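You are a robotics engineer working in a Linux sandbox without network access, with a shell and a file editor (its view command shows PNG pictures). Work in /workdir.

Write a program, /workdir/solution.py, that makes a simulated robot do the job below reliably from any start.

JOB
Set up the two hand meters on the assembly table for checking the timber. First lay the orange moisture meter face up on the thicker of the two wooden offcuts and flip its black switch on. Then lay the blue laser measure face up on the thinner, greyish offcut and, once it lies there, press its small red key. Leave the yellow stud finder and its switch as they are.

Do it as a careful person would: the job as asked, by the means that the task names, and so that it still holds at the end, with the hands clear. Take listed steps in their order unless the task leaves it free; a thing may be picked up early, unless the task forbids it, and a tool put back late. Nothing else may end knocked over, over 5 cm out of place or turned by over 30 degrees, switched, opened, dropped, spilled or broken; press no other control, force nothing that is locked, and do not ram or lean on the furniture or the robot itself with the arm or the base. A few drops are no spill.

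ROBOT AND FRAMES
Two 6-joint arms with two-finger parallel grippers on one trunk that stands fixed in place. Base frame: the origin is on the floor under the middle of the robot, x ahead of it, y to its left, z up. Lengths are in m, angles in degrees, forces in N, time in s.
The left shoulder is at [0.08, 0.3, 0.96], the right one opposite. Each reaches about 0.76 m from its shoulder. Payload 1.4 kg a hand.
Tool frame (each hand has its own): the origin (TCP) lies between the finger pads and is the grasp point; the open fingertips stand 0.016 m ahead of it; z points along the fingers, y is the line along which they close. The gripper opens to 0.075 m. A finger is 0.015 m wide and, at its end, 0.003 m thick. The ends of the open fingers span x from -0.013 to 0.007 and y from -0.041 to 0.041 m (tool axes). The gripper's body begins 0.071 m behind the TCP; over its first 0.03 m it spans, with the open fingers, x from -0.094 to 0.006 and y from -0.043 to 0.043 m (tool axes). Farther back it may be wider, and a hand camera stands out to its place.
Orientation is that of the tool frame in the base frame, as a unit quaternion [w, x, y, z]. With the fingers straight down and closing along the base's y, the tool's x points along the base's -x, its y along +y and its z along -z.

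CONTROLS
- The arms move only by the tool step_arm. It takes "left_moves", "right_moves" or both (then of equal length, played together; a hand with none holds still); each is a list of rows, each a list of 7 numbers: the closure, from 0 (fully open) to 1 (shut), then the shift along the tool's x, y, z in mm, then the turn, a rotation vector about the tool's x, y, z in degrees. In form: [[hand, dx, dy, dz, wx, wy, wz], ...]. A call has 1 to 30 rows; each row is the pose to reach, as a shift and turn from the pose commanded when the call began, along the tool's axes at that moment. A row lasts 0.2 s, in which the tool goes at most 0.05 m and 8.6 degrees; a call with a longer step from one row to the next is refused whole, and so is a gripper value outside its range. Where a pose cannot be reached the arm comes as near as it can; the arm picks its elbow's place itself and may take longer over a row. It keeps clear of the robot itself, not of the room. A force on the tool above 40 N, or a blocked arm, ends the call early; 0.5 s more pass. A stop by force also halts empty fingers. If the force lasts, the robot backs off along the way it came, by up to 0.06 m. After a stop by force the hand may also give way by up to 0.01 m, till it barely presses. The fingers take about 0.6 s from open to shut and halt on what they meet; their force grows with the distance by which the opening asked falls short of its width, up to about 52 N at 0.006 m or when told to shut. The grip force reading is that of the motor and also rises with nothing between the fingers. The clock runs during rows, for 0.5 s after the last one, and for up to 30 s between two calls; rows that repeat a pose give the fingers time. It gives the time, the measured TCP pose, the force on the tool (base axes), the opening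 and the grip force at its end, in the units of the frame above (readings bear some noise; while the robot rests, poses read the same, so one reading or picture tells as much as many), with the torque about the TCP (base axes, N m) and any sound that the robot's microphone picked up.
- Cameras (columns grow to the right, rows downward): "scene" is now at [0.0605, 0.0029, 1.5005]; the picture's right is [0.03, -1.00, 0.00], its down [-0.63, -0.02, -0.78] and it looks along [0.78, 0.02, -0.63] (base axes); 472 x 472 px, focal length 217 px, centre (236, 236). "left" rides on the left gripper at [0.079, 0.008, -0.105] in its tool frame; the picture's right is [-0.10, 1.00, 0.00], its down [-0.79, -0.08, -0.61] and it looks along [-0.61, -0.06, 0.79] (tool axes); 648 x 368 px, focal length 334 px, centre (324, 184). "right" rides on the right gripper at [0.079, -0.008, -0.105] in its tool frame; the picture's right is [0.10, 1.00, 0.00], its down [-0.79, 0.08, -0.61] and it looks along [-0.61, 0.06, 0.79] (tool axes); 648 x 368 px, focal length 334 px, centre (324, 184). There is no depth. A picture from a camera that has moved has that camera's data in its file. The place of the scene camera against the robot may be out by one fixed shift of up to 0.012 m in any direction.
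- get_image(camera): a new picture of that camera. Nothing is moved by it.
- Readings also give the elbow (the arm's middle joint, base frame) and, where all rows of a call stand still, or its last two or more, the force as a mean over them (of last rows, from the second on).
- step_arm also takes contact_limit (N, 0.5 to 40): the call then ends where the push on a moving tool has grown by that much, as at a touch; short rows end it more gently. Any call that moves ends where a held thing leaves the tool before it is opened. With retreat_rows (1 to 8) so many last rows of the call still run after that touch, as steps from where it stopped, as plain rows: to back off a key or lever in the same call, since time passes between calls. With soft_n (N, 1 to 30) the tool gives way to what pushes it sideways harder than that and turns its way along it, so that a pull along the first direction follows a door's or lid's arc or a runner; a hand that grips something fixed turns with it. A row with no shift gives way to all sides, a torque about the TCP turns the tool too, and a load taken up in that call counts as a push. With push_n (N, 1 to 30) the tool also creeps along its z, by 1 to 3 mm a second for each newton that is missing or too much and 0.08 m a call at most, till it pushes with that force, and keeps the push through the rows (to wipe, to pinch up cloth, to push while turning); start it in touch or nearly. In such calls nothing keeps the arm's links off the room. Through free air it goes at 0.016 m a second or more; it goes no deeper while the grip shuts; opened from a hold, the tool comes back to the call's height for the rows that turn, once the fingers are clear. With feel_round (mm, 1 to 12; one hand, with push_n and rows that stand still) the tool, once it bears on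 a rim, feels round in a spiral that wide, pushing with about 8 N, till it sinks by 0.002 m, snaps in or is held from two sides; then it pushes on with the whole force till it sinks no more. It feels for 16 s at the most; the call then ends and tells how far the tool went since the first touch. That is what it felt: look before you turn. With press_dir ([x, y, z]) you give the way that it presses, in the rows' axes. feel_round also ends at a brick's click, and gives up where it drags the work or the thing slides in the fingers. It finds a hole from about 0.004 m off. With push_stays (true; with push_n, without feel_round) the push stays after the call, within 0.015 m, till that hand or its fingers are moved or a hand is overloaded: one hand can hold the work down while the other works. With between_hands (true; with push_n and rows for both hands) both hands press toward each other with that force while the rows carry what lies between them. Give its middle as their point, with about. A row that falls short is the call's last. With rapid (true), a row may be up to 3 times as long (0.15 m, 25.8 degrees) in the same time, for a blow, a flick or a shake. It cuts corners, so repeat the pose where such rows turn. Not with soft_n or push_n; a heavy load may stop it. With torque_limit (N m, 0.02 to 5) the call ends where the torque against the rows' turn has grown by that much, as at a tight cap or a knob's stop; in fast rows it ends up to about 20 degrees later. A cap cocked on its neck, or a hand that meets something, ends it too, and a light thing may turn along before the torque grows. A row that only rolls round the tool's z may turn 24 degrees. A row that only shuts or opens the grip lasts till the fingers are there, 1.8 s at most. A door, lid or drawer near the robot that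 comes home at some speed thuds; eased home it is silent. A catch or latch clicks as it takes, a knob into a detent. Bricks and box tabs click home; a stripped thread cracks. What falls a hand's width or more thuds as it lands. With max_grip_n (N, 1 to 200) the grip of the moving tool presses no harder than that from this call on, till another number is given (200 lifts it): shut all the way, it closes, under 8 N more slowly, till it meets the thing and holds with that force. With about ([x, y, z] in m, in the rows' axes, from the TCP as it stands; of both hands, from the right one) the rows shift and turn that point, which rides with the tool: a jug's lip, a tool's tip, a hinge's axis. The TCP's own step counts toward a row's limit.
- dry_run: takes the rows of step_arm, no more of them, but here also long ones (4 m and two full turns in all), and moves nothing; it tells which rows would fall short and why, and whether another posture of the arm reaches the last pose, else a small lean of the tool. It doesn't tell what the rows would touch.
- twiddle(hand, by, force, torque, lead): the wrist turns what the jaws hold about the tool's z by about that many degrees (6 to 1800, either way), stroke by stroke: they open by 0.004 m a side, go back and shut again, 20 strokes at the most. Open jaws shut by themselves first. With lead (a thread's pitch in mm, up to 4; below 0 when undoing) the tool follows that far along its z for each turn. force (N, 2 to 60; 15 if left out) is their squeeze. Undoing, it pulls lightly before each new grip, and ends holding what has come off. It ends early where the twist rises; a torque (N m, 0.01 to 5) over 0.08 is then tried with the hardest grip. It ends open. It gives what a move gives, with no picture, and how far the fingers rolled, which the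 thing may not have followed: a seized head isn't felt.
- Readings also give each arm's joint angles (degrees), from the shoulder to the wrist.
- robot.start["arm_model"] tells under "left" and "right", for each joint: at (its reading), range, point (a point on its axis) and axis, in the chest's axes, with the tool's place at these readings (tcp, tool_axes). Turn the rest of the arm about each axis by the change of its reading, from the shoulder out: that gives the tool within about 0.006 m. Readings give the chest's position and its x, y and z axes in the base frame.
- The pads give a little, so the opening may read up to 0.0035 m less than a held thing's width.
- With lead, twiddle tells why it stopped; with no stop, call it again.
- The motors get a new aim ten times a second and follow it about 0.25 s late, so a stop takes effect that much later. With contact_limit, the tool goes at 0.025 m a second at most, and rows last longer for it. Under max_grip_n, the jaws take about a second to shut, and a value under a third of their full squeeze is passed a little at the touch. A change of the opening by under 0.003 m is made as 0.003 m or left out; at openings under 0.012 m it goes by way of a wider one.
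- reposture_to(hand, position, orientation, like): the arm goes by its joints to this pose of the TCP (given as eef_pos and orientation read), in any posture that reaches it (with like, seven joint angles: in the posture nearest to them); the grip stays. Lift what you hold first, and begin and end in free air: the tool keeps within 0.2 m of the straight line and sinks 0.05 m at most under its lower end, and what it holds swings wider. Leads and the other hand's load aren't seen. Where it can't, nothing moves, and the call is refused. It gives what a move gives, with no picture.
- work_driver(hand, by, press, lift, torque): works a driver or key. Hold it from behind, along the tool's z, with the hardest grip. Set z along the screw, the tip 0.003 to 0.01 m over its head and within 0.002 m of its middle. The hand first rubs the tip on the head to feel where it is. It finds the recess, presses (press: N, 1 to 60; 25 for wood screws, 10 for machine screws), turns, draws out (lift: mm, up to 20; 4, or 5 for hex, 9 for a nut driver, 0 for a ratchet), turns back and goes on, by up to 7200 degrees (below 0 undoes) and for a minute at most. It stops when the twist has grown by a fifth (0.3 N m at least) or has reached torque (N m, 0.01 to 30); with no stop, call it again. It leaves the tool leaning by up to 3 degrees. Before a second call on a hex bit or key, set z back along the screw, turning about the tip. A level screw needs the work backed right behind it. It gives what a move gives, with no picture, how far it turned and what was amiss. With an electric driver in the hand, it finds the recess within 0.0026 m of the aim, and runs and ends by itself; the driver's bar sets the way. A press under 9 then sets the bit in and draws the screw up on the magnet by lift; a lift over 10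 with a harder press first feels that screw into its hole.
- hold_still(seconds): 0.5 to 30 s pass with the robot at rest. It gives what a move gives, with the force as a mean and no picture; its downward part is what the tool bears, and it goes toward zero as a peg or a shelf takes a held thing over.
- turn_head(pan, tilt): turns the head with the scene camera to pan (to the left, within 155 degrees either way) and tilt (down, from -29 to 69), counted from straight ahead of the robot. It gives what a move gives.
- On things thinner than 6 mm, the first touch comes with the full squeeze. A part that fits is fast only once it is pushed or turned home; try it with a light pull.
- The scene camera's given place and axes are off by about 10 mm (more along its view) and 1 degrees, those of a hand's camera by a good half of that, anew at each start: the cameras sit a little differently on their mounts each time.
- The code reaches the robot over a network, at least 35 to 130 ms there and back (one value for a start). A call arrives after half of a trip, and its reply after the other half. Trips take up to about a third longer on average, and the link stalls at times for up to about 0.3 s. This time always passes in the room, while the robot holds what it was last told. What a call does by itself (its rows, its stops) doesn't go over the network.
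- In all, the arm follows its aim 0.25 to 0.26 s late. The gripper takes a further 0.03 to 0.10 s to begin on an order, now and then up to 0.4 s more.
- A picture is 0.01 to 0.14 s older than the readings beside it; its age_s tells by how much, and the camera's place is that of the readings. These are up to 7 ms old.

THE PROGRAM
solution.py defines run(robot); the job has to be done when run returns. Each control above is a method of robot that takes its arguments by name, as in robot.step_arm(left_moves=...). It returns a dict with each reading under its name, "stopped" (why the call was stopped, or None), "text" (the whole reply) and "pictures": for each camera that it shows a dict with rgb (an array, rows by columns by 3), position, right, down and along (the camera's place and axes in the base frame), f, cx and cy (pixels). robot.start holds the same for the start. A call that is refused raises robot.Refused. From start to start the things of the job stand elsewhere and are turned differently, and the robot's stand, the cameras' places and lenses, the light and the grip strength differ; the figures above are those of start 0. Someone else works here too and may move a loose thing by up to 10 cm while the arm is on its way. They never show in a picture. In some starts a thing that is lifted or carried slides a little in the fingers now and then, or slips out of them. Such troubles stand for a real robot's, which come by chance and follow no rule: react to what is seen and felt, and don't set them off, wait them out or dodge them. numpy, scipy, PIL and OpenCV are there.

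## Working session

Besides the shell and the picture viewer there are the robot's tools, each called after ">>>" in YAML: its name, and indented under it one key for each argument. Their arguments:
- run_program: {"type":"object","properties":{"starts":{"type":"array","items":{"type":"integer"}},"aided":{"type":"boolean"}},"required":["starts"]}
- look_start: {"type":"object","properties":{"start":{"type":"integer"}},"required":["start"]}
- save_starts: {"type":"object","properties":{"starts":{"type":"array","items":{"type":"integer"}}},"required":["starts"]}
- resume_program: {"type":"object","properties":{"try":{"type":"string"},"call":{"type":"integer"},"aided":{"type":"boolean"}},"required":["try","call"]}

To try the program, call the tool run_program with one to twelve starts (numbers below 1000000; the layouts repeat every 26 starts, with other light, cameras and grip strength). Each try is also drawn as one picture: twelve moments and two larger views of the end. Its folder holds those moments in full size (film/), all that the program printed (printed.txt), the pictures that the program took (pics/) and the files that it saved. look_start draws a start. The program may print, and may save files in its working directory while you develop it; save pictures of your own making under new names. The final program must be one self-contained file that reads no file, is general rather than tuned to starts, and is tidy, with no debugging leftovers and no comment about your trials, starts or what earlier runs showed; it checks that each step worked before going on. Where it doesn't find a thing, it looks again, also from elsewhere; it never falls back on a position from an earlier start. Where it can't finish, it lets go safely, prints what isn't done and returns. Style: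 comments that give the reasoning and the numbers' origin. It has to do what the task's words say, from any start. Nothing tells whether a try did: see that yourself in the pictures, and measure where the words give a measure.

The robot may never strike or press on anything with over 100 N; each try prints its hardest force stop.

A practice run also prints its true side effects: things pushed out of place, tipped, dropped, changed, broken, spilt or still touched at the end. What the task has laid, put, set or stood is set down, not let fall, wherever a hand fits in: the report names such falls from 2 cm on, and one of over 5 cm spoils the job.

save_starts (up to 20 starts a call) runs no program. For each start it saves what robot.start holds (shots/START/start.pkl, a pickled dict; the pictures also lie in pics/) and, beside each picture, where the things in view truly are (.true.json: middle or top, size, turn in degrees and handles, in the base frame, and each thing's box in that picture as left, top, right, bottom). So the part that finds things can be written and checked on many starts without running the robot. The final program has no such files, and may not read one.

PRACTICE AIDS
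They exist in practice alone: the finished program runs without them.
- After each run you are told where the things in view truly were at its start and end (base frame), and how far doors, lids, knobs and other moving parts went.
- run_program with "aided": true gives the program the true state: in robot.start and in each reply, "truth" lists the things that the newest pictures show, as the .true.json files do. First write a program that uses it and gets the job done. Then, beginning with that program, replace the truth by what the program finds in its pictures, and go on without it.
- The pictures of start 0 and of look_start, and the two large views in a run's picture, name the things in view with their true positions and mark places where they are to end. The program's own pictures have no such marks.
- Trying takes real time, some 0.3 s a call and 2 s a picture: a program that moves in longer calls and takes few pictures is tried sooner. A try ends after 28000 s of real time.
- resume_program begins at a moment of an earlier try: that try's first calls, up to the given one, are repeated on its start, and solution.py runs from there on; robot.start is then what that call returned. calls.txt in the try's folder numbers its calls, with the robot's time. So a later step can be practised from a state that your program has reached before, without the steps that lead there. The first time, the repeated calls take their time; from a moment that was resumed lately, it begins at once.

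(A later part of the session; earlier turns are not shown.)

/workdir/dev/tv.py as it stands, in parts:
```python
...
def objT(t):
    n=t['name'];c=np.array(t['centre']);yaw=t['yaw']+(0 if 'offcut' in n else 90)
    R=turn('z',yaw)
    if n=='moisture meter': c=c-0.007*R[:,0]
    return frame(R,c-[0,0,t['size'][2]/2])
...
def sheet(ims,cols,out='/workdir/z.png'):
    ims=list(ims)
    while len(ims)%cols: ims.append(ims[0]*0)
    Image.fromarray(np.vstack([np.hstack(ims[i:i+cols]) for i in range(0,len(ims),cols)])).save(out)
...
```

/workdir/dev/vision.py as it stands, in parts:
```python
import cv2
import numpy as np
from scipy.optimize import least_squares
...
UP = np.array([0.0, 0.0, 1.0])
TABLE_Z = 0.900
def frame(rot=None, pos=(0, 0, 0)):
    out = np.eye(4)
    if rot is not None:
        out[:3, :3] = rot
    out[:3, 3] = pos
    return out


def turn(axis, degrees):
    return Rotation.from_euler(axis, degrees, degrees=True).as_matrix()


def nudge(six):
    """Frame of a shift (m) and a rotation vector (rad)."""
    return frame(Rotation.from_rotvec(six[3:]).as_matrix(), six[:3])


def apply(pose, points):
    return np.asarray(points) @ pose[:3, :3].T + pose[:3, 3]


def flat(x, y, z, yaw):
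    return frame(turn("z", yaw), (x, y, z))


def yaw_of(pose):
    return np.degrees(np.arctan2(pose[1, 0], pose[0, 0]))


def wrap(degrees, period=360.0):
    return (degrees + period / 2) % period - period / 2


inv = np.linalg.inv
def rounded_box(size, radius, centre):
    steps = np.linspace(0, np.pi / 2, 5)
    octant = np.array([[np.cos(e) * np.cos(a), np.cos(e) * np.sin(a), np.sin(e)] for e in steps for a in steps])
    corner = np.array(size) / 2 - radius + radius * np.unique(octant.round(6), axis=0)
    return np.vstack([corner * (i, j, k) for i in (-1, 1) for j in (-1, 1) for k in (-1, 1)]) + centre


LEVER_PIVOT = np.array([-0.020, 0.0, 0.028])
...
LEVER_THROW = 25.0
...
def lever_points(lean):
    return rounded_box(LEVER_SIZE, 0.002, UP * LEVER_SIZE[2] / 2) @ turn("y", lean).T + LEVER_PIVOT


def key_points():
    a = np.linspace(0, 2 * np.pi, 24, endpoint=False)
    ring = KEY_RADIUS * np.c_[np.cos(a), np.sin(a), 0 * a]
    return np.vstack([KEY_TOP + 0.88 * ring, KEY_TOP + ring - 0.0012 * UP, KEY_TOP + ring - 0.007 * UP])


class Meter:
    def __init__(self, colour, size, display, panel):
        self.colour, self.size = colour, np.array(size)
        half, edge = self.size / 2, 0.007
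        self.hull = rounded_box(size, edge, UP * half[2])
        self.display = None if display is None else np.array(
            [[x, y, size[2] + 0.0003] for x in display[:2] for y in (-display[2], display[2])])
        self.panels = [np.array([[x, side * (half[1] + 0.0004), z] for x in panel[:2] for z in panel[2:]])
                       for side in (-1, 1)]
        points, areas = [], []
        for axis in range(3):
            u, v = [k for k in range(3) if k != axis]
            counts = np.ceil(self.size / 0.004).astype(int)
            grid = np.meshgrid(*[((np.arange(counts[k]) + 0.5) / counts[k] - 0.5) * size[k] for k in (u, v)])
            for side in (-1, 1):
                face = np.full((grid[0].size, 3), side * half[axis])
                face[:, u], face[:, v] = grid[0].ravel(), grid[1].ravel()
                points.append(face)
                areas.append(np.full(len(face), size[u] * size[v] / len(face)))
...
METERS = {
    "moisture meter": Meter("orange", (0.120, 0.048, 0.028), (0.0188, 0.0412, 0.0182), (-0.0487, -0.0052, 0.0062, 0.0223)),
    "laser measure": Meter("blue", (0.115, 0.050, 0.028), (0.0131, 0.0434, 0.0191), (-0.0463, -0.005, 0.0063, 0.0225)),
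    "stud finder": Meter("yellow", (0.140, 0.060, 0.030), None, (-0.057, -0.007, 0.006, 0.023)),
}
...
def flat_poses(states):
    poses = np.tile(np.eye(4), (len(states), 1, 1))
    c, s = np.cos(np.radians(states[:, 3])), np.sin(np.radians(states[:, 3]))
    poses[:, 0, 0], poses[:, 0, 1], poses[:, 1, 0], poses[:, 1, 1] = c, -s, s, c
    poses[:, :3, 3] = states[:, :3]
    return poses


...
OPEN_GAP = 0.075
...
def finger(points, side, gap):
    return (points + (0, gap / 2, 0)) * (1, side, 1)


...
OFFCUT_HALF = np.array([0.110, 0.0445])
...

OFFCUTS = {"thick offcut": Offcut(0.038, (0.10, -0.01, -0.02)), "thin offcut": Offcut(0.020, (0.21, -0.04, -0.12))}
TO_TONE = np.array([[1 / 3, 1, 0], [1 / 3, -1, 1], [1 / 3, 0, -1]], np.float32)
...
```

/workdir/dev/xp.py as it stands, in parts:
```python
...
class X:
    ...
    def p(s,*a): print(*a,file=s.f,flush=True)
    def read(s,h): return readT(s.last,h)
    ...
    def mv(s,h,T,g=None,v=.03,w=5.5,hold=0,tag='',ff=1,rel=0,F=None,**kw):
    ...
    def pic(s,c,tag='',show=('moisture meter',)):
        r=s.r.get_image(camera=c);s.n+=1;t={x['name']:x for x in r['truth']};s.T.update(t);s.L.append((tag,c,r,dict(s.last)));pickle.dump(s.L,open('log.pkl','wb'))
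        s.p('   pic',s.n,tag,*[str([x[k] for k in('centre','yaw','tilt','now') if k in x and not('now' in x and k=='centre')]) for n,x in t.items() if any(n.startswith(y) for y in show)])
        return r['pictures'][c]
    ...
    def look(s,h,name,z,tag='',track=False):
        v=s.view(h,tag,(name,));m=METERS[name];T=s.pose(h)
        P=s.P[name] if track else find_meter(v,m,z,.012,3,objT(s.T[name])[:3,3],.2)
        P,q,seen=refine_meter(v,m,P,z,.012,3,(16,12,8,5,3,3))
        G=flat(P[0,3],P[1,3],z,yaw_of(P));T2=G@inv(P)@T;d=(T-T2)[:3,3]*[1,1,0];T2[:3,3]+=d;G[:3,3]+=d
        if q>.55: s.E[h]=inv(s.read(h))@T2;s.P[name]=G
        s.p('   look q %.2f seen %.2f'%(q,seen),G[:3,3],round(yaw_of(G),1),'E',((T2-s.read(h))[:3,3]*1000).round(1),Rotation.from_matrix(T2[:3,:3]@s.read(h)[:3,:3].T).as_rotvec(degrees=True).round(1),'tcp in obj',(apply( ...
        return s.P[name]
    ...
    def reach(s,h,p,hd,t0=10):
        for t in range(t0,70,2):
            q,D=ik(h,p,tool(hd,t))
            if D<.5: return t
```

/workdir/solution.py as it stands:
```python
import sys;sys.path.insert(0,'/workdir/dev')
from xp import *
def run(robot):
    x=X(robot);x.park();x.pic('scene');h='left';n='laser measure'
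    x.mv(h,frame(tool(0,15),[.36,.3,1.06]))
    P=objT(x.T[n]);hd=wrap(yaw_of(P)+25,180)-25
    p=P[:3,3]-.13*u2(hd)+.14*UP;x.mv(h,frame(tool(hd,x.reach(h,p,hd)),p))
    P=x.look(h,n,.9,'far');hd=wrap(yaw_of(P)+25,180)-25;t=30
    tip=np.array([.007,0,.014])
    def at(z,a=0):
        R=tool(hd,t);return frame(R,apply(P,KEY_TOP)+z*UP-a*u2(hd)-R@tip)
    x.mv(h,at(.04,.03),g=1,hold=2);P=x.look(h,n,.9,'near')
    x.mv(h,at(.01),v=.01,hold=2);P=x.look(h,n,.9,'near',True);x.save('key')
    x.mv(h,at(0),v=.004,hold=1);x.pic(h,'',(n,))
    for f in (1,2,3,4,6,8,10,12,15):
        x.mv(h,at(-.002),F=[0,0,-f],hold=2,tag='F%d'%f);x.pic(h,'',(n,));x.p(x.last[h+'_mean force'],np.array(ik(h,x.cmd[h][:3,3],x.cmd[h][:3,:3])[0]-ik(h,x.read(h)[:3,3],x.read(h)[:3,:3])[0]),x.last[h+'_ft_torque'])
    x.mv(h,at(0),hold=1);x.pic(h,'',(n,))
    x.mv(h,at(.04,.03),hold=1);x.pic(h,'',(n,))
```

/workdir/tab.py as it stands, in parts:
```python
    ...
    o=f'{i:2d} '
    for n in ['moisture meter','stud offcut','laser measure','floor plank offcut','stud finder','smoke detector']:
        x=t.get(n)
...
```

View /workdir/z.png

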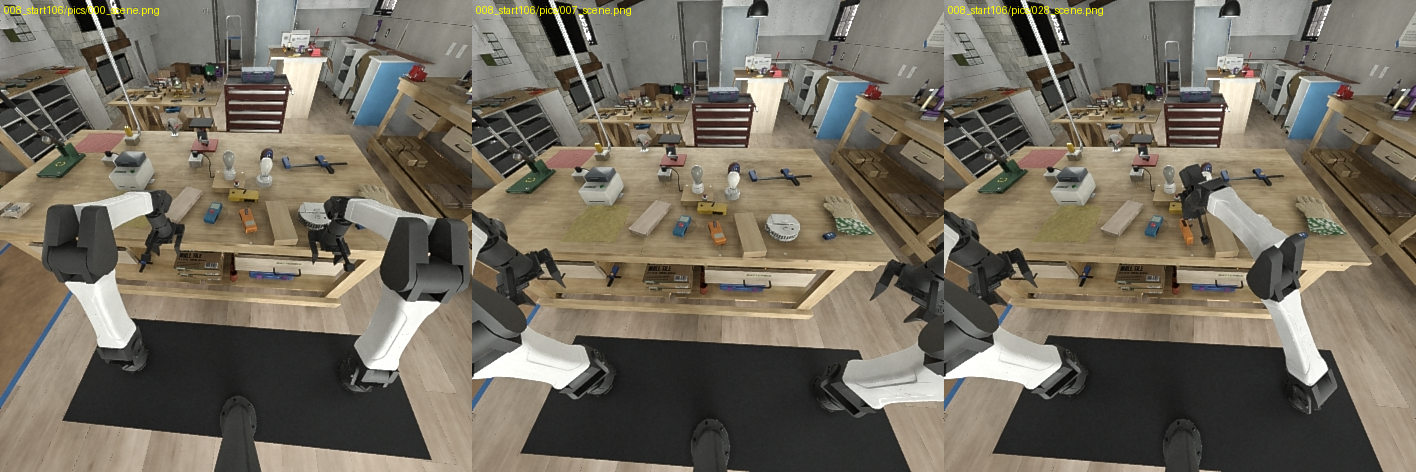

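```bash
cd /workdir/dev; cp vision.py p1.py; cat > p2.py <<'EOF'


# ---------------------------------------------------------------- kinematics

HANDS = {"left": 1, "right": -1}
UPPER_ARM, FOREARM, FOREARM_BEND = 0.264, np.hypot(0.245, 0.06), np.arctan2(0.06, 0.245)
SHOULDER_OUT, WRIST_LINK, WRIST_TO_TCP = 0.02, 0.074, np.array([0.044, 0.0, 0.1663])
FULL_STRETCH = 0.505
WRIST_RANGE = np.radians([84, 84, 114])
PLAY = np.radians([0.21, 0.75, 0.54, 0.5, 0.34, 0.32])
STIFFNESS = np.array([80.0, 80.0, 80.0, 10.0, 10.0, 10.0])


def shoulder(hand):
    return np.array([0.06, 0.3 * HANDS[hand], 0.96])


def tool(position, heading, tilt):
    """Tool pose with level jaws, the fingers leaning from straight down toward the heading."""
    return frame(turn("z", heading) @ turn("y", 180 - tilt), position)


def joints(hand, poses):
    """Joint angles (rad) for tool poses, and the distance from shoulder to wrist that they need."""
    wrist = poses[..., :3, 3] - poses[..., :3, :3] @ WRIST_TO_TCP - shoulder(hand)
    swing = np.arctan2(wrist[..., 1], wrist[..., 0])
    c, s = np.cos(swing), np.sin(swing)
    x, z = (np.stack([c * v[..., 0] + s * v[..., 1], c * v[..., 1] - s * v[..., 0], v[..., 2]], -1)
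            for v in (poses[..., :3, 0], poses[..., :3, 2]))
    side, out = np.arcsin(z[..., 1].clip(-1, 1)), np.arctan2(z[..., 0], -z[..., 2])
    unrolled = np.stack([-np.cos(out), 0 * out, -np.sin(out)], -1)
    roll = np.arctan2((x * np.cross(z, unrolled)).sum(-1), (x * unrolled).sum(-1))
    ahead = np.hypot(wrist[..., 0], wrist[..., 1]) - SHOULDER_OUT - WRIST_LINK * np.sin(out)
    above = wrist[..., 2] + WRIST_LINK * np.cos(out)
    stretch = np.hypot(ahead, above)
    lean = np.arctan2(ahead, above) - np.arccos(
        ((UPPER_ARM ** 2 + stretch ** 2 - FOREARM ** 2) / (2 * UPPER_ARM * stretch)).clip(-1, 1))
    elbow = FOREARM_BEND + np.arccos(
        ((stretch ** 2 - UPPER_ARM ** 2 - FOREARM ** 2) / (2 * UPPER_ARM * FOREARM)).clip(-1, 1))
    return np.stack([swing, lean, elbow, np.pi - out - lean - elbow, side, roll], -1), stretch


def tool_at(hand, angles):
    swing, lean, elbow, pitch, side, roll = angles
    fore, out = lean + elbow - FOREARM_BEND, np.pi - lean - elbow - pitch
    wrist = np.array([SHOULDER_OUT + UPPER_ARM * np.sin(lean) + FOREARM * np.sin(fore) + WRIST_LINK * np.sin(out), 0,
                      UPPER_ARM * np.cos(lean) + FOREARM * np.cos(fore) - WRIST_LINK * np.cos(out)])
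    z = np.array([np.cos(side) * np.sin(out), np.sin(side), -np.cos(side) * np.cos(out)])
    x = np.array([-np.cos(out), 0, -np.sin(out)])
    x = np.cos(roll) * x + np.sin(roll) * np.cross(z, x)
    axes = np.c_[x, np.cross(z, x), z]
    return flat(*shoulder(hand), np.degrees(swing)) @ frame(axes, wrist + axes @ WRIST_TO_TCP)


def strain(hand, poses):
    """0 for an easy pose, about 1 near the end of the reach or of a wrist joint, infinite beyond."""
    angles, stretch = joints(hand, poses)
    spare = np.minimum((FULL_STRETCH - stretch) / 0.015, (WRIST_RANGE - np.abs(angles[..., 3:])).min(-1) / 0.15)
    return np.where((spare > 0) & (stretch > 0.2), (1 - spare).clip(0) ** 2, np.inf)


def difference(a, b):
    """Shift and rotation vector that lead from pose a to pose b, in a's axes."""
    step = inv(a) @ b
    return np.r_[step[:3, 3], Rotation.from_matrix(step[:3, :3]).as_rotvec()]


def line(a, b, step=0.03, degrees=5.5):
    """Evenly spaced poses after a, up to b."""
    six = difference(a, b)
    count = int(max(1, np.ceil(np.linalg.norm(six[:3]) / step), np.ceil(np.degrees(np.linalg.norm(six[3:])) / degrees)))
    return [a @ nudge(six * k / count) for k in range(1, count + 1)]


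def shifted(poses, shift):
    poses = np.array(poses)
    poses[..., :3, 3] += shift
    return poses


def backed(poses, distance):
    return poses @ frame(pos=(0, 0, -distance))
EOF
cat > p3.py <<'EOF'


# ---------------------------------------------------------------- planning

MOISTURE, LASER, FINDER = "moisture meter", "laser measure", "stud finder"
THICK, THIN, DETECTOR = "thick offcut", "thin offcut", "smoke detector"
GRIP_HEIGHT = 0.019
APPROACH = 0.07
HEADROOM = 0.016


def lattice(xs, ys, zs):
    return np.stack(np.meshgrid(xs, ys, zs), -1).reshape(-1, 3)


FINGER_POINTS = np.array([(x, y, z) for z, back, thick in ((14, -3, 3), (4, -12, 4.5), (-8, -22, 6.5), (-25, -36, 13),
                                                           (-45, -52, 27))
                          for x in np.linspace(back, 7, 3) for y in (0, thick)]) / 1000
HAND_POINTS = np.vstack([lattice([-0.094, -0.044, 0.006], np.linspace(-0.06, 0.06, 7), [-0.071]),
                         lattice([0.066, 0.092], [-0.022, 0, 0.022], [-0.124, -0.098]),
                         lattice([0.035, 0.055], [-0.015, 0.015], [-0.11])])


def hand_points(gap):
    return np.vstack([finger(FINGER_POINTS, -1, gap), finger(FINGER_POINTS, 1, gap), HAND_POINTS])


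def boxes_of(name, pose):
    """The thing as boxes: (pose of the middle, half size)."""
    if name in OFFCUTS:
        parts = [OFFCUTS[name].hull]
    elif name == DETECTOR:
        parts = [lattice([-0.065, 0.065], [-0.065, 0.065], [0, 0.047])]
    else:
        parts = [METERS[name].hull] + METERS[name].knobs
    return [(pose @ frame(pos=(p.max(0) + p.min(0)) / 2), np.ptp(p, axis=0) / 2) for p in parts]


def obstacles(world, without=()):
    return [box for name, pose in world.items() if name not in without for box in boxes_of(name, pose)]


def clearance(poses, points, boxes):
    """Least distance of the points, carried by each of the poses, from the boxes."""
    least = np.full(poses.shape[:-2], 0.05)
    for pose, half in boxes:
        local = inv(pose) @ poses
        beyond = np.abs(points @ np.swapaxes(local[..., :3, :3], -1, -2) + local[..., None, :3, 3]) - half
        least = np.minimum(least, (np.linalg.norm(beyond.clip(0), axis=-1) + beyond.max(-1).clip(max=0)).min(-1))
    return least


TABLE = (frame(pos=(0.93, 0, TABLE_Z - 0.1)), np.array([0.52, 2.0, 0.1]))


def hand_clearance(poses, gap, boxes):
    return np.minimum(clearance(poses, hand_points(gap), boxes), clearance(poses, HAND_POINTS, [TABLE]))


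def crowding(clear):
    return np.where(clear > 0.001, ((0.010 - clear).clip(0) / 0.004) ** 2, np.inf)


def raised(poses, rise):
    """Tool poses lifted, and drawn back a little so that the arm needs no more reach."""
    ahead = np.cross(poses[..., :3, 1], UP)
    return shifted(poses, np.asarray(rise)[..., None] * (UP - 0.35 * ahead))


GRIP_CHOICES = lattice([0, 180], np.arange(-0.03, 0.031, 0.01), np.arange(10, 53, 6))
GRIPS = np.array([tool((along, 0, GRIP_HEIGHT), heading, tilt) for heading, along, tilt in GRIP_CHOICES])
GRIP_COSTS = (GRIP_CHOICES[:, 1] / 0.02) ** 2 + ((GRIP_CHOICES[:, 2] - 30) / 20) ** 2


def reach_costs(hand, poses, grips, rise):
    """Matrix (pose, grip): what it takes to hold the meter there and to lift it off."""
    tools = poses[:, None] @ grips
    return np.maximum(strain(hand, tools), strain(hand, raised(tools, rise)))


PINCH_RADIUS = 0.021
PINCH_TILTS = np.arange(12, 73, 3)


def pinch(heading, tilt, lean):
    """Tool pose in the meter's frame that holds the lever at this lean."""
    return tool(LEVER_PIVOT + turn("y", lean) @ (PINCH_RADIUS * UP), heading, tilt)


PINCHES = np.array([[pinch(heading, tilt, 0) for tilt in PINCH_TILTS] for heading in (0, 180)])


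def offcut_goals(name, base, base_pose):
    """Places for the meter on its offcut, with costs that favour the middle and no overhang."""
    states = lattice(np.arange(-0.05, 0.051, 0.0125), [0], np.arange(0, 360, 10.0))
    local = flat_poses(np.c_[states[:, :2], np.full(len(states), OFFCUTS[base].height), states[:, 2]])
    corners = lattice([-1, 1], [-1, 1], [0]) * METERS[name].size / 2
    extent = np.abs(corners @ np.swapaxes(local[:, :3, :3], 1, 2) + local[:, None, :3, 3])[..., :2].max(1)
    overhang = (extent + 0.012 - OFFCUT_HALF).clip(0).sum(1)
    costs = overhang / 0.006 + (states[:, 0] / 0.035) ** 2
    goals = base_pose @ local
    if name == MOISTURE:
        tilts = np.max([np.isfinite(strain(hand, goals[:, None, None] @ PINCHES)).sum(2).max(1) for hand in HANDS], 0)
        costs = costs + np.where(tilts > 5, ((10 - tilts).clip(0) / 2) ** 2, np.inf)
    return goals, costs


def table_spots(world, name, margin):
    """Free places on the table between the offcuts."""
    ys = sorted(world[base][1, 3] for base in OFFCUTS)
    states = lattice(np.arange(0.53, 0.66, 0.02), np.arange(ys[0] + 0.05, ys[1] - 0.05, 0.02), np.arange(0, 360, 15.0))
    spots = flat_poses(np.c_[states[:, :2], np.full(len(states), TABLE_Z), states[:, 2]])
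    clear = clearance(spots, body_points(name), obstacles(world, [name]))
    return spots[clear > margin], ((0.04 - clear[clear > margin]).clip(0) / 0.012) ** 2


def body_points(name):
    length, width, _ = METERS[name].size / 2
    return lattice(np.linspace(-length, length, 9), [-width, 0, width], [0.001])


Route = namedtuple("Route", "cost hand grip gap goal path")


def carry_path(hand, start, end, held, gap, boxes):
    """Tool poses from start to just over end: up, across and no higher than what lies between demands."""
    for level in max(start[2, 3], end[2, 3]) + HEADROOM + np.arange(0, 0.07, 0.01):
        up, over = raised(start, level - start[2, 3]), raised(end, level - end[2, 3])
        across = np.array([up] + line(up, over, 0.02))
        if not np.isfinite(strain(hand, across)).all():
            return None
        if min(clearance(across, held, boxes).min() - 0.006, hand_clearance(across, gap, boxes).min()) > 0.008:
            return [up, over]
    return None


def best_route(world, name, rest, goals, goal_costs, hands=HANDS, grips=GRIPS):
    """Cheapest way to take the meter from its rest pose to one of the goals."""
    others, everything = obstacles(world, [name]), obstacles(world)
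    width = METERS[name].size[1]
    tools = rest @ grips
    stops = np.array([backed(tools, share * APPROACH) for share in (0, 0.3, 0.6, 1)])
    gaps = np.array([OPEN_GAP, width + 0.014])
    clear = np.array([hand_clearance(stops, gap, everything).min(0) for gap in gaps])
    rise = max(goals[0, 2, 3] - rest[2, 3], 0) + HEADROOM
    options = []
    for hand in hands:
        take = GRIP_COSTS + crowding(clear.max(0)) + reach_costs(hand, rest[None], grips, rise)[0] \
            + strain(hand, stops[-1])
        total = take + reach_costs(hand, goals, grips, HEADROOM) + goal_costs[:, None]
        turned = np.abs(wrap(np.degrees(np.arctan2(goals[:, 1, 0], goals[:, 0, 0])) - yaw_of(rest)))
        total += (turned / 90)[:, None] ** 2 + np.linalg.norm((goals - rest)[:, :2, 3], axis=1)[:, None] / 0.1
        options += [(total.flat[k], hand, *divmod(k, len(grips))) for k in np.argsort(total, axis=None)[:300]]
    for cost, hand, goal, grip in sorted(options):
        if not np.isfinite(cost):
            break
        end = goals[goal] @ grips[grip]
        if hand_clearance(np.array([end, backed(end, 0.03)]), width + 0.014, others).min() > 0.003:
            path = carry_path(hand, tools[grip], end, apply(inv(grips[grip]), body_points(name)), width, others)
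            if path:
                return Route(cost, hand, grips[grip], gaps[clear[:, grip].argmax()], goals[goal], path)
    return None


def plan_move(world, name, base, hands=HANDS):
    """Route onto the offcut or, where no one grip serves both ends well, to a handier spot on the table."""
    goals, costs = offcut_goals(name, base, world[base])
    direct = best_route(world, name, world[name], goals, costs, hands)
    if direct and direct.cost < 12:
        return direct
    spots, spot_costs = table_spots(world, name, 0.018)
    onward = np.full(len(spots), np.inf)
    for hand in HANDS:
        lay = GRIP_COSTS + (reach_costs(hand, goals, GRIPS, HEADROOM) + costs[:, None]).min(0)
        lay[GRIP_CHOICES[:, 2] > 47] = np.inf
        onward = np.minimum(onward, (reach_costs(hand, spots, GRIPS, OFFCUTS[base].height + 0.03) + lay).min(1))
    via = best_route(world, name, world[name], spots, spot_costs + onward + 8, hands) if len(spots) else None
    return min(filter(None, (direct, via)), key=lambda route: route.cost, default=None)
EOF
python3 - <<'EOF'
s=open('p1.py').read()
s=s.replace("import cv2\n","from collections import namedtuple\n\nimport cv2\n",1)
s=s.replace("""        points, areas = [], []
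        for axis in range(3):""","""        self.knobs = {"orange": [np.vstack([lever_points(-LEVER_THROW), lever_points(LEVER_THROW)])],
                      "blue": [key_points()], "yellow": [rounded_box((0.06, 0.016, 0.05), 0.0, UP * 0.03)]}[colour]
        points, areas = [], []
        for axis in range(3):""")
open('p1.py','w').write(s)
EOF
cat > build.py <<'EOF'
import sys,os
D='/workdir/dev/'
s=''.join(open(D+f).read() for f in('p1.py','p2.py','p3.py','p4.py') if os.path.exists(D+f))
open(D+'sol.py','w').write(s)
if len(sys.argv)>1:
    open('/workdir/solution.py','w').write(s+(open(D+sys.argv[1]).read() if sys.argv[1]!='final' else ''))
EOF
cat > t23.py <<'EOF'
from sol import *
import json,time,sys
from tv import objT
NM={'moisture meter':MOISTURE,'laser measure':LASER,'stud finder':FINDER,'stud offcut':THICK,'floor plank offcut':THIN,'smoke detector':DETECTOR}
def layout(i):
    t={}
    for j in (i,i+26):
        if j<40:
            for c in['scene','left','right']:
                for x in json.load(open(f'/workdir/shots/{j}/pics/000_{c}.true.json'))['things']:
                    if x['name'] in NM: t.setdefault(NM[x['name']],objT(x))
    return t
def show(r,w,n,b):
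    if r is None: return 'NONE'
    g=inv(w[b])@r.goal;t=np.degrees(np.arccos(-r.grip[2,2]))
    return f"{r.cost:4.1f} {r.hand[0]} a{r.grip[0,3]*1000:3.0f} t{t:2.0f} gap{r.gap*1000:2.0f} "+(f"u{g[0,3]*1000:4.0f} d{wrap(yaw_of(g),180):4.0f}" if g[2,3]>.01 else f"TABLE {r.goal[:2,3].round(2)}")+f" up{(r.path[0]-w[n]@r.grip)[2,3]*1000:3.0f}"
if __name__=='__main__':
  for i in range(26):
    w=layout(i);o=[f'{i:2d}'];t=time.time()
    for n,b in((MOISTURE,THICK),(LASER,THIN)):
        for k in range(3):
            r=plan_move(w,n,b);o.append(show(r,w,n,b))
            if r is None: break
            w[n]=r.goal
            if r.goal[2,3]>.91: break
        o.append('||')
    print(*o,'%.1fs'%(time.time()-t))
EOF
python3 build.py; python3 t23.py
```

```text
 0  7.6 l a 30 t52 gap75 u -13 d -20 up 54 ||  1.8 l a  0 t34 gap75 u  -0 d   0 up 36 || 0.8s
 1  5.3 l a-20 t46 gap75 u  38 d -10 up 54 ||  3.4 l a  0 t28 gap75 u   0 d -10 up 36 || 0.8s
 2  1.6 r a  0 t40 gap75 u   0 d   0 up 54 ||  2.1 l a  0 t40 gap75 u  12 d   0 up 36 || 0.8s
 3  1.2 r a  0 t34 gap75 u   0 d   0 up 54 || 10.8 r a-10 t52 gap75 TABLE [0.53 0.11] up 16  2.0 l a  0 t34 gap75 u   0 d   0 up 36 || 1.7s
 4 NONE ||  1.8 l a  0 t34 gap75 u   0 d   0 up 36 || 0.9s
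 5  2.0 r a  0 t46 gap75 u   0 d   0 up 54 ||  6.6 r a-10 t52 gap75 u  12 d -30 up 36 || 0.5s
 6  1.5 r a  0 t34 gap75 u   0 d   0 up 54 ||  2.7 l a  0 t40 gap75 u   0 d   0 up 36 || 0.6s
 7  8.1 r a-20 t52 gap62 u  37 d  10 up 54 ||  3.4 l a  0 t40 gap75 u  25 d   0 up 36 || 0.6s
 8  2.0 r a  0 t34 gap75 u   0 d   0 up 54 ||  1.7 l a  0 t40 gap75 u   0 d   0 up 36 || 0.7s
 9  1.8 r a  0 t40 gap75 u -12 d   0 up 54 ||  2.8 l a 10 t46 gap75 u  12 d   0 up 36 || 0.7s
10  6.6 l a-20 t46 gap75 u  25 d -20 up 54 ||  2.1 l a  0 t40 gap75 u   0 d   0 up 36 || 0.7s
11  2.7 r a-10 t46 gap75 u   0 d   0 up 54 ||  2.1 l a  0 t40 gap75 u   0 d   0 up 36 || 0.6s
12  1.9 r a  0 t40 gap75 u -13 d   0 up 54 || 10.2 r a 10 t46 gap75 TABLE [0.57 0.02] up 16  2.0 l a  0 t40 gap75 u   0 d   0 up 36 || 2.8s
13  3.4 l a 10 t46 gap75 u  25 d -10 up 54 || NONE || 1.9s
14  6.7 r a-30 t52 gap62 u -25 d  10 up 54 ||  2.5 l a  0 t40 gap75 u  13 d   0 up 36 || 0.6s
15  7.7 r a 20 t52 gap75 u -25 d   0 up 54 ||  2.5 l a  0 t46 gap75 u  13 d   0 up 36 || 0.6s
16  8.5 r a  0 t52 gap62 u  37 d  10 up 54 ||  1.4 l a  0 t28 gap75 u   0 d   0 up 36 || 0.6s
17  6.3 r a-30 t34 gap75 u   0 d   0 up 54 ||  2.2 l a  0 t28 gap64 u   0 d   0 up 36 || 0.7s
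18  2.6 r a  0 t52 gap75 u -13 d   0 up 54 ||  1.5 l a  0 t28 gap75 u   0 d   0 up 36 || 0.6s
19  3.1 r a-10 t46 gap62 u  -0 d   0 up 54 ||  2.2 l a  0 t34 gap75 u -12 d   0 up 36 || 0.6s
20  9.3 l a 10 t52 gap75 u -38 d -30 up 54 ||  1.5 l a  0 t28 gap75 u   0 d   0 up 36 || 0.6s
21 10.0 l a-30 t52 gap75 u  25 d -30 up 54 ||  2.1 l a  0 t40 gap75 u   0 d   0 up 36 || 0.7s
22  6.9 r a-30 t40 gap75 u   0 d   0 up 54 ||  4.0 l a  0 t52 gap75 u  13 d -10 up 36 || 0.7s
23  3.5 l a-10 t46 gap75 u  25 d -10 up 54 ||  1.5 l a  0 t34 gap75 u  -0 d   0 up 36 || 0.7s
24  2.2 r a  0 t46 gap62 u   0 d   0 up 54 || NONE || 2.1s
25  1.8 r a  0 t40 gap75 u   0 d   0 up 54 ||  1.9 l a  0 t28 gap75 u   0 d   0 up 36 || 0.5s
```

```bash
cd /workdir/dev; cat > t24.py <<'EOF'
from t23 import *
import cv2
from tv import sheet
def top(w,extra=()):
    im=np.full((300,400,3),235,np.uint8);px=lambda p:np.c_[200-p[:,1]*450,(0.9-p[:,0])*450].astype(np.int32)
    col={MOISTURE:(255,130,0),LASER:(0,100,255),FINDER:(200,200,0),THICK:(150,110,60),THIN:(170,150,150),DETECTOR:(255,255,255)}
    for n in(THICK,THIN,DETECTOR,FINDER,MOISTURE,LASER):
        if n not in w: continue
        for k,(P,h) in enumerate(boxes_of(n,w[n])):
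            cv2.fillConvexPoly(im,cv2.convexHull(px(apply(P,lattice([-1,1],[-1,1],[-1,1])*h))),col[n] if k==0 else (0,0,0))
    for e in extra:
        for p in px(e): cv2.circle(im,tuple(int(a) for a in p),1,(255,0,0),-1)
    return im
if __name__=='__main__':
    ims=[]
    for i,n in((4,MOISTURE),(13,LASER),(24,LASER),(3,LASER),(12,LASER),(20,MOISTURE),(21,MOISTURE),(22,MOISTURE)):
        w=layout(i);ims.append(top(w));cv2.putText(ims[-1],str(i),(5,20),0,.7,(0,0,0));print(i,w[n][:2,3],yaw_of(w[n]))
        if i in(4,13,24):
            tools=w[n]@GRIPS;stops=np.array([backed(tools,s*APPROACH) for s in(0,.3,.6,1)]);c=np.max([hand_clearance(stops,g,obstacles(w)).min(0) for g in(.075,.062)],0)
            for h in HANDS:
                ok=np.isfinite(reach_costs(h,w[n][None],GRIPS,.054)[0]);print(h,ok.sum(),[(tuple(GRIP_CHOICES[k].round(2).tolist()),round(c[k]*1000)) for k in np.where(ok)[0]][::3])
    sheet(ims,4)
EOF
python3 t24.py
```

```text
4 [ 0.5401 -0.0331] -99.00000000000003
left 0 []
right 17 [((180.0, -0.03, 46.0), -14), ((180.0, -0.02, 52.0), -18), ((180.0, 0.0, 46.0), -17), ((180.0, 0.01, 46.0), -17), ((180.0, 0.02, 46.0), -17), ((180.0, 0.03, 46.0), -17)]
13 [0.469 0.245] -91.99999999999999
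left 19 [((0.0, -0.02, 10.0), 12), ((0.0, 0.0, 16.0), 12), ((0.0, 0.01, 22.0), 12), ((0.0, 0.02, 16.0), 12), ((0.0, 0.02, 34.0), 12), ((0.0, 0.03, 22.0), 12), ((0.0, 0.03, 40.0), 12)]
right 0 []
24 [0.607 0.151] 46.0
left 0 []
right 0 []
3 [0.541 0.144] 65.0
12 [ 0.627 -0.005] -142.00000000000003
20 [0.5605 0.0745] 159.0
21 [ 0.5233 -0.0298] -48.00000000000001
22 [0.5883 0.024 ] 35.0
```

View /workdir/z.png

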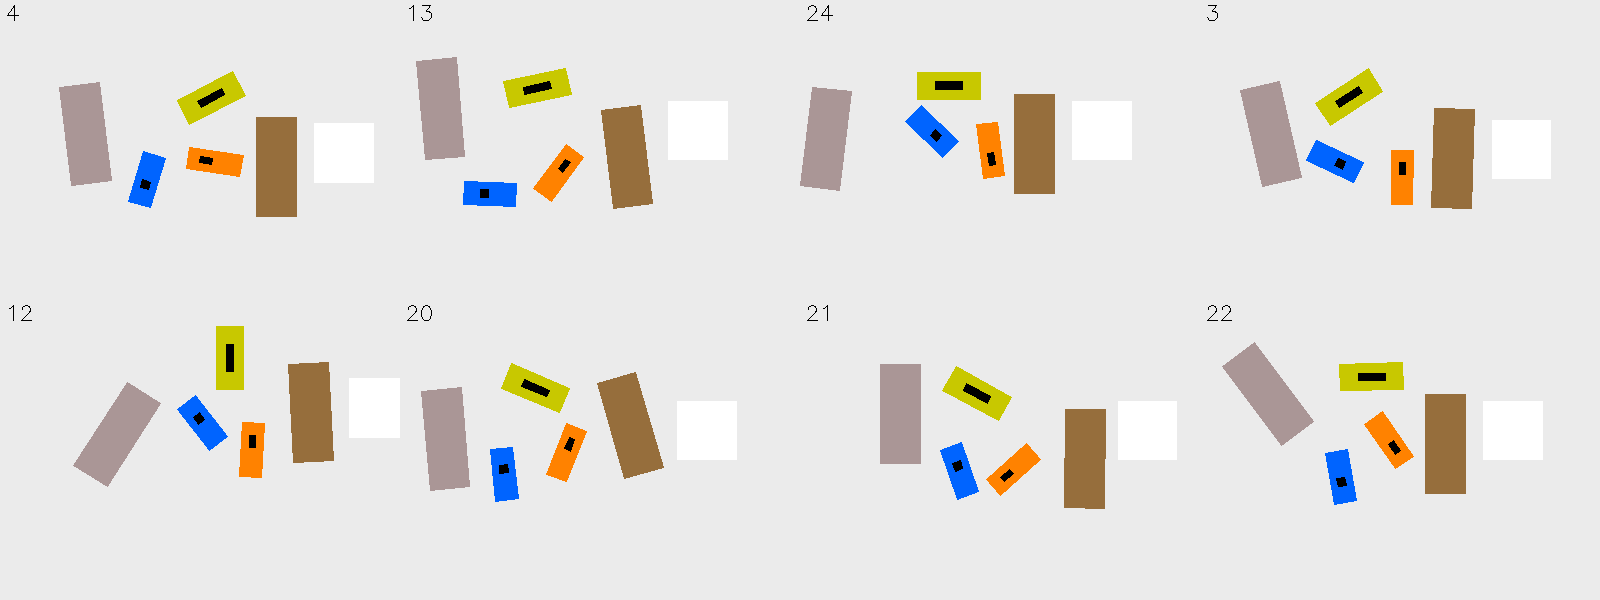

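```bash
cd /workdir; cat > solution.py <<'EOF'
import sys;sys.path.insert(0,'/workdir/dev')
from xp import *
def run(robot):
    x=X(robot,'/workdir/runs/016_start103/key.pkl');h='left';n='laser measure';x.n=13;S=(n,)
    def G(P,sk,lean,t,z):
        hd=wrap(yaw_of(P)+25,180)-25
        return frame(turn('z',hd+sk)@turn('x',lean)@tool(0,t),apply(P,[0,0,z]))
    back=lambda T,d:T@frame(pos=(0,0,-d))
    P=x.P[n];x.mv(h,back(G(P,0,0,34,.019),.08),g=0,hold=2)
    for sk,lean,z in((22,0,.019),(-28,0,.019),(0,15,.026),(12,-10,.023)):
        P=x.look(h,n,.9,'near');T=G(P,sk,lean,34,z);x.p('=== skew',sk,'lean',lean)
        x.mv(h,back(T,.07),hold=1);x.mv(h,T,v=.015,hold=1,g=0 if sk else .15);x.pic(h,'',S)
        x.grip(h,1);x.pic(h,'',S);robot.hold_still(seconds=1.5);x.pic(h,'',S)
        x.mv(h,frame(pos=(0,0,.02))@T,v=.01,hold=2,F=[0,0,1.2]);x.pic(h,'',S)
        x.mv(h,T,v=.005,hold=1,F=[0,0,-2.5]);x.pic(h,'',S)
        x.mv(h,T,hold=1);x.grip(h,0);x.pic(h,'',S)
        x.mv(h,back(T,.08),v=.02,hold=1)
EOF
```

```text
(no output)
```

>>> resume_program:
  try: "runs/016_start103"
  call: 13
  aided: true

```text
start 103: the program ran to its end; ended at 87 s after 65 calls; force stops 0; side effects: none; picture: runs/017_start103/film.png
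truly, at the start (base frame, m): moisture meter middle [0.555, -0.021, 0.914], turned -100.0 degrees; stud offcut middle [0.596, -0.144, 0.919], turned 2.0 degrees; laser measure middle [0.508, 0.09, 0.914], turned 58.0 degrees; floor plank offcut middle [0.569, 0.257, 0.91], turned 3.0 degrees; stud finder middle [0.702, 0.068, 0.915], turned -156.0 degrees; smoke detector middle [0.61, -0.302, 0.918], turned -90.0 degrees; smoke detector battery cover middle [0.634, -0.302, 0.939], turned to -0.0 degrees (shut 0.0, open 110.0); wire nut middle [0.536, -0.337, 0.687], turned -73.0 degrees; wire nut middle [0.537, -0.375, 0.687], turned -104.0 degrees; dry cell middle [0.557, -0.216, 0.681], turned -89.0 degrees; dust cloth middle [0.624, 0.499, 0.902], its own corners [[0.494, 0.616, 0.901], [0.505, 0.377, 0.902], [0.747, 0.387, 0.901], [0.735, 0.622, 0.901]], 100% lying open; dry cell middle [0.558, -0.143, 0.681], turned -87.0 degrees; batteries drawer middle [0.654, -0.25, 0.7], slid to 0.0 (shut 0.0, open 0.34); dry cell middle [0.558, -0.073, 0.681], turned -86.0 degrees; magnetic catch middle [0.572, 0.644, 0.68], turned -96.0 degrees
truly, at the end (base frame, m): moisture meter middle [0.555, -0.021, 0.914], turned -100.0 degrees; stud offcut middle [0.596, -0.144, 0.919], turned 2.0 degrees; moisture meter switch middle [0.523, -0.016, 0.939], turned to -0.0 degrees (shut 0.0, open 50.0); laser measure middle [0.527, 0.067, 0.914], turned 96.0 degrees; floor plank offcut middle [0.569, 0.257, 0.91], turned 3.0 degrees; laser measure m button middle [0.539, 0.068, 0.932], slid to -0.0 (shut 0.0, open 0.004); stud finder middle [0.702, 0.068, 0.915], turned -156.0 degrees; stud finder switch middle [0.7, 0.072, 0.941], turned to -0.0 degrees (shut 0.0, open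 50.0); bulb test board switch middle [0.785, 0.01, 0.941], turned to -0.0 degrees (shut 0.0, open 50.0); nine volt battery middle [0.571, -0.531, 0.908], turned -70.0 degrees; blackened bulb middle [0.85, 0.05, 1.013], turned -90.0 degrees; smoke detector middle [0.61, -0.302, 0.918], turned -90.0 degrees; smoke detector battery cover middle [0.634, -0.302, 0.939], turned to -0.0 degrees (shut 0.0, open 110.0); new bulb middle [0.85, -0.13, 0.983], turned -90.0 degrees; spare lamp holder middle [0.85, -0.13, 0.925], turned -90.0 degrees; dry cell middle [0.557, -0.216, 0.681], turned -89.0 degrees
truly, parts that move: smoke detector battery cover turns from 0 (shut) to 110 (open) degrees: -0 at the start, -0 to -0 on the way, -0 at the end; batteries drawer slides from 0 (shut) to 340 (open) mm: 0 at the start, 0 to 0 on the way, 0 at the end; moisture meter switch turns from 0 (shut) to 50 (open) degrees: -0 at the start, -0 to -0 on the way, -0 at the end; laser measure m button slides from 0 (shut) to 4 (open) mm: -0 at the start, -0 to -0 on the way, -0 at the end; stud finder switch turns from 0 (shut) to 50 (open) degrees: -0 at the start, -0 to -0 on the way, -0 at the end; bulb test board switch turns from 0 (shut) to 50 (open) degrees: -0 at the start, -0 to -0 on the way, -0 at the end; smoke detector test button slides from 0 (shut) to 4 (open) mm: -0 at the start, -0 to -0 on the way, -0 at the end
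```

```bash
cd /workdir; d=$(ls -d runs/0* | tail -1); cut -c1-190 $d/log.txt | grep -v look
```

```text
         l n 3 step [-49.1  29.7  24.8] miss [ 0.5 -1.2  0.4] [-0.1 -0.1 -0.1] D 0.416 F [4.2, -2.7, 1.7] gap 0.075 
   pic 15 near [[0.508, 0.09, 0.914], 58.0, 0] [-0.0]
=== skew 22 lean 0
         l n 5 step [  0.7 -12.1  -8.1] miss [0.5 0.1 0.2] [-0.2  0.   0.1] D 0.424 F [-2.0, 2.1, -0.8] gap 0.075 
         l n 5 step [ 38.2  -5.9 -58.3] miss [-0.6 -0.7  1.2] [0.1 0.1 0. ] D 0.426 F [-2.8, 0.8, -0.2] gap 0.075 
   pic 18  [[0.508, 0.09, 0.914], 58.0, 0] [-0.0]
grip 1 gap 0.0514 54.9 moved [ 1.2 -0.9  0.5] F [-3.1, 0.4, 0.5] 
   pic 20  [[0.505, 0.091, 0.914], 74.0, 0] [-0.0]
   pic 21  [[0.505, 0.091, 0.914], 74.0, 0] [-0.0]
         l n 2 step [-0.6  1.6 18.3] miss [-1.4  0.6  0.5] [0.3 0.6 0.3] D 0.435 F [-0.8, 0.7, -3.7] gap 0.0498 
   pic 23  [[0.504, 0.093, 0.932], 79.0, 1] [-0.0]
         l n 5 step [  1.4  -0.6 -20.5] miss [-0.5 -0.4  0.9] [ 0.2  0.1 -0.2] D 0.421 F [2.3, -2.8, 7.9] gap 0.0498 
   pic 25  [[0.506, 0.092, 0.914], 78.0, 0] [-0.0]
         l n 3 step [ 0.5  0.4 -0.9] miss [-0.1  0.3  1.8] [-0.  -0.1 -0. ] D 0.423 F [1.6, -1.2, 2.0] gap 0.0498 
grip 0 gap 0.0748 0.0 moved [-0.4 -0.9  0.1] F [-0.7, -0.4, -0.6] 
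   pic 28  [[0.506, 0.092, 0.914], 78.0, 0] [-0.0]
         l n 4 step [-43.7   7.3  64.5] miss [ 0.5 -0.2  2.3] [-0.1  0.1 -0.1] D 0.425 F [2.8, 0.1, -1.3] gap 0.0748 
   pic 30 near [[0.506, 0.092, 0.914], 78.0, 0] [-0.0]
=== skew -28 lean 0
         l n 6 step [ 10.1  18.4 -10. ] miss [-0.3  0.   0.2] [ 0.2  0.2 -0.1] D 0.420 F [-5.9, 1.9, -2.1] gap 0.0748 
         l n 5 step [ 30.9 -24.5 -58.3] miss [ 8.6 -4.6 22.5] [-1.9 -2.9  0.4] D 0.422 F [-5.9, 3.7, 4.2] gap 0.0748 
   pic 33  [[0.527, 0.077, 0.914], 82.0, 0] [-0.0]
grip 1 gap 0.0 37.2 moved [ 1.5 -3.2  0. ] F [-1.5, 1.2, 5.4] 
   pic 35  [[0.539, 0.085, 0.914], 81.0, 0] [-0.0]
   pic 36  [[0.539, 0.085, 0.914], 81.0, 0] [-0.0]
         l n 2 step [-10.1   7.8  -2.5] miss [ 3.7 -0.9  4.5] [-0.5 -0.9 -0.1] D 0.432 F [-5.2, 1.3, -0.5] gap 0.0 
   pic 38  [[0.539, 0.085, 0.914], 81.0, 0] [-0.0]
         l n 5 step [ -3.7   0.9 -24.5] miss [10.4 -5.5 21.5] [-1.8 -3.4  0.1] D 0.418 F [0.6, 0.5, 9.2] gap 0.0 
   pic 40  [[0.545, 0.082, 0.914], 81.0, 0] [-0.0]
         l n 3 step [-10.4   5.5 -21.5] miss [10.6 -5.3 22. ] [-1.9 -3.6  0.1] D 0.420 F [-1.3, 0.5, 5.7] gap 0.0 
grip 0 gap 0.075 0.1 moved [3.2 1.2 1.1] F [-1.2, 0.7, 6.0] 
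   pic 43  [[0.527, 0.06, 0.914], 86.0, 0] [-0.0]
         l n 4 step [-48.8  32.   43.2] miss [-0.5 -0.9 -1.2] [ 0.2  0.1 -0.2] D 0.418 F [6.7, -2.1, 1.6] gap 0.075 
   pic 45 near [[0.527, 0.06, 0.914], 86.0, 0] [-0.0]
=== skew 0 lean 15
         l n 8 step [ 18.3 -70.1  -2.5] miss [-0.8  0.6  0.1] [-0.   0.  -0.3] D 0.490 F [-4.5, 5.1, -2.6] gap 0.075 
         l n 5 step [ 40.6  12.5 -56.2] miss [-1.   0.2  0.1] [-0.1  0.  -0.4] D 0.482 F [-1.4, -0.5, 1.8] gap 0.064 
   pic 48  [[0.528, 0.06, 0.914], 87.0, 0] [-0.0]
grip 1 gap 0.0521 54.8 moved [ 1.5 -1.1  2. ] F [-5.5, 3.0, 0.2] 
   pic 50  [[0.529, 0.064, 0.916], 86.0, 4] [-0.0]
   pic 51  [[0.529, 0.064, 0.916], 86.0, 4] [-0.0]
         l n 2 step [-0.5  0.9 17.9] miss [-1.9  0.  -2.3] [ 0.2  0.6 -0. ] D 0.493 F [-5.7, 4.9, -3.5] gap 0.0521 
   pic 53  [[0.527, 0.065, 0.93], 86.0, 4] [-0.0]
         l n 4 step [  1.9  -0.  -17.7] miss [-0.2 -0.5  2.5] [-0.5 -0.1  0. ] D 0.482 F [4.1, -3.7, 4.3] gap 0.0521 
   pic 55  [[0.528, 0.064, 0.916], 86.0, 4] [-0.0]
         l n 3 step [ 0.2  0.5 -2.5] miss [ 0.3 -1.5  2.6] [-0.3  0.  -0.1] D 0.484 F [-3.7, 3.6, -0.3] gap 0.0519 
grip 0 gap 0.075 0.0 moved [-0.1 -0.4  0.4] F [0.7, 0.0, 0.6] 
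   pic 58  [[0.529, 0.062, 0.914], 86.0, 0] [-0.0]
         l n 4 step [-45.7 -13.   61.1] miss [ 0.4 -1.2  0.4] [-0.2  0.2 -0.1] D 0.492 F [2.2, -1.3, -0.7] gap 0.075 
   pic 60 near [[0.529, 0.062, 0.914], 86.0, 0] [-0.0]
=== skew 12 lean -10
         l n 5 step [ 4.  20.5 -8.9] miss [-0.9  0.1  0.6] [-0.1  0.2 -0. ] D 0.437 F [4.5, -3.3, 2.3] gap 0.075 
         l n 5 step [ 41.1  -3.9 -57.8] miss [ 0.6 -1.4  1. ] [-0.2  0.2 -0.1] D 0.443 F [-8.4, 3.3, -1.2] gap 0.075 
   pic 63  [[0.529, 0.062, 0.914], 86.0, 0] [-0.0]
grip 1 gap 0.0506 54.5 moved [ 2.  -0.7  1.1] F [-1.7, 0.3, 1.2] 
   pic 65  [[0.533, 0.06, 0.917], 95.0, 7] [-0.0]
   pic 66  [[0.533, 0.06, 0.917], 95.0, 7] [-0.0]
         l n 2 step [-2.6  2.1 17.9] miss [-2.8  1.  -4.9] [ 0.4  0.8 -0. ] D 0.452 F [2.0, -1.7, -3.3] gap 0.0506 
   pic 68  [[0.528, 0.064, 0.929], 95.0, 6] [-0.0]
         l n 4 step [  2.8  -1.  -15.1] miss [-4.   1.7  0.7] [ 0.6  1.1 -0.2] D 0.439 F [4.6, -3.2, 9.2] gap 0.0504 
   pic 70  [[0.527, 0.065, 0.917], 96.0, 6] [-0.0]
         l n 3 step [ 4.  -1.7 -0.7] miss [-3.9  1.7  2.2] [ 0.5  0.8 -0.1] D 0.440 F [6.7, -4.3, 5.0] gap 0.0504 
grip 0 gap 0.075 0.0 moved [ 1.7 -1.3 -1.9] F [2.1, -0.4, 2.2] 
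   pic 73  [[0.527, 0.067, 0.914], 96.0, 0] [-0.0]
         l n 4 step [-43.8   3.9  65. ] miss [0.5 0.6 0.3] [-0.1  0.3  0.1] D 0.440 F [3.9, -1.2, -1.1] gap 0.075 
```

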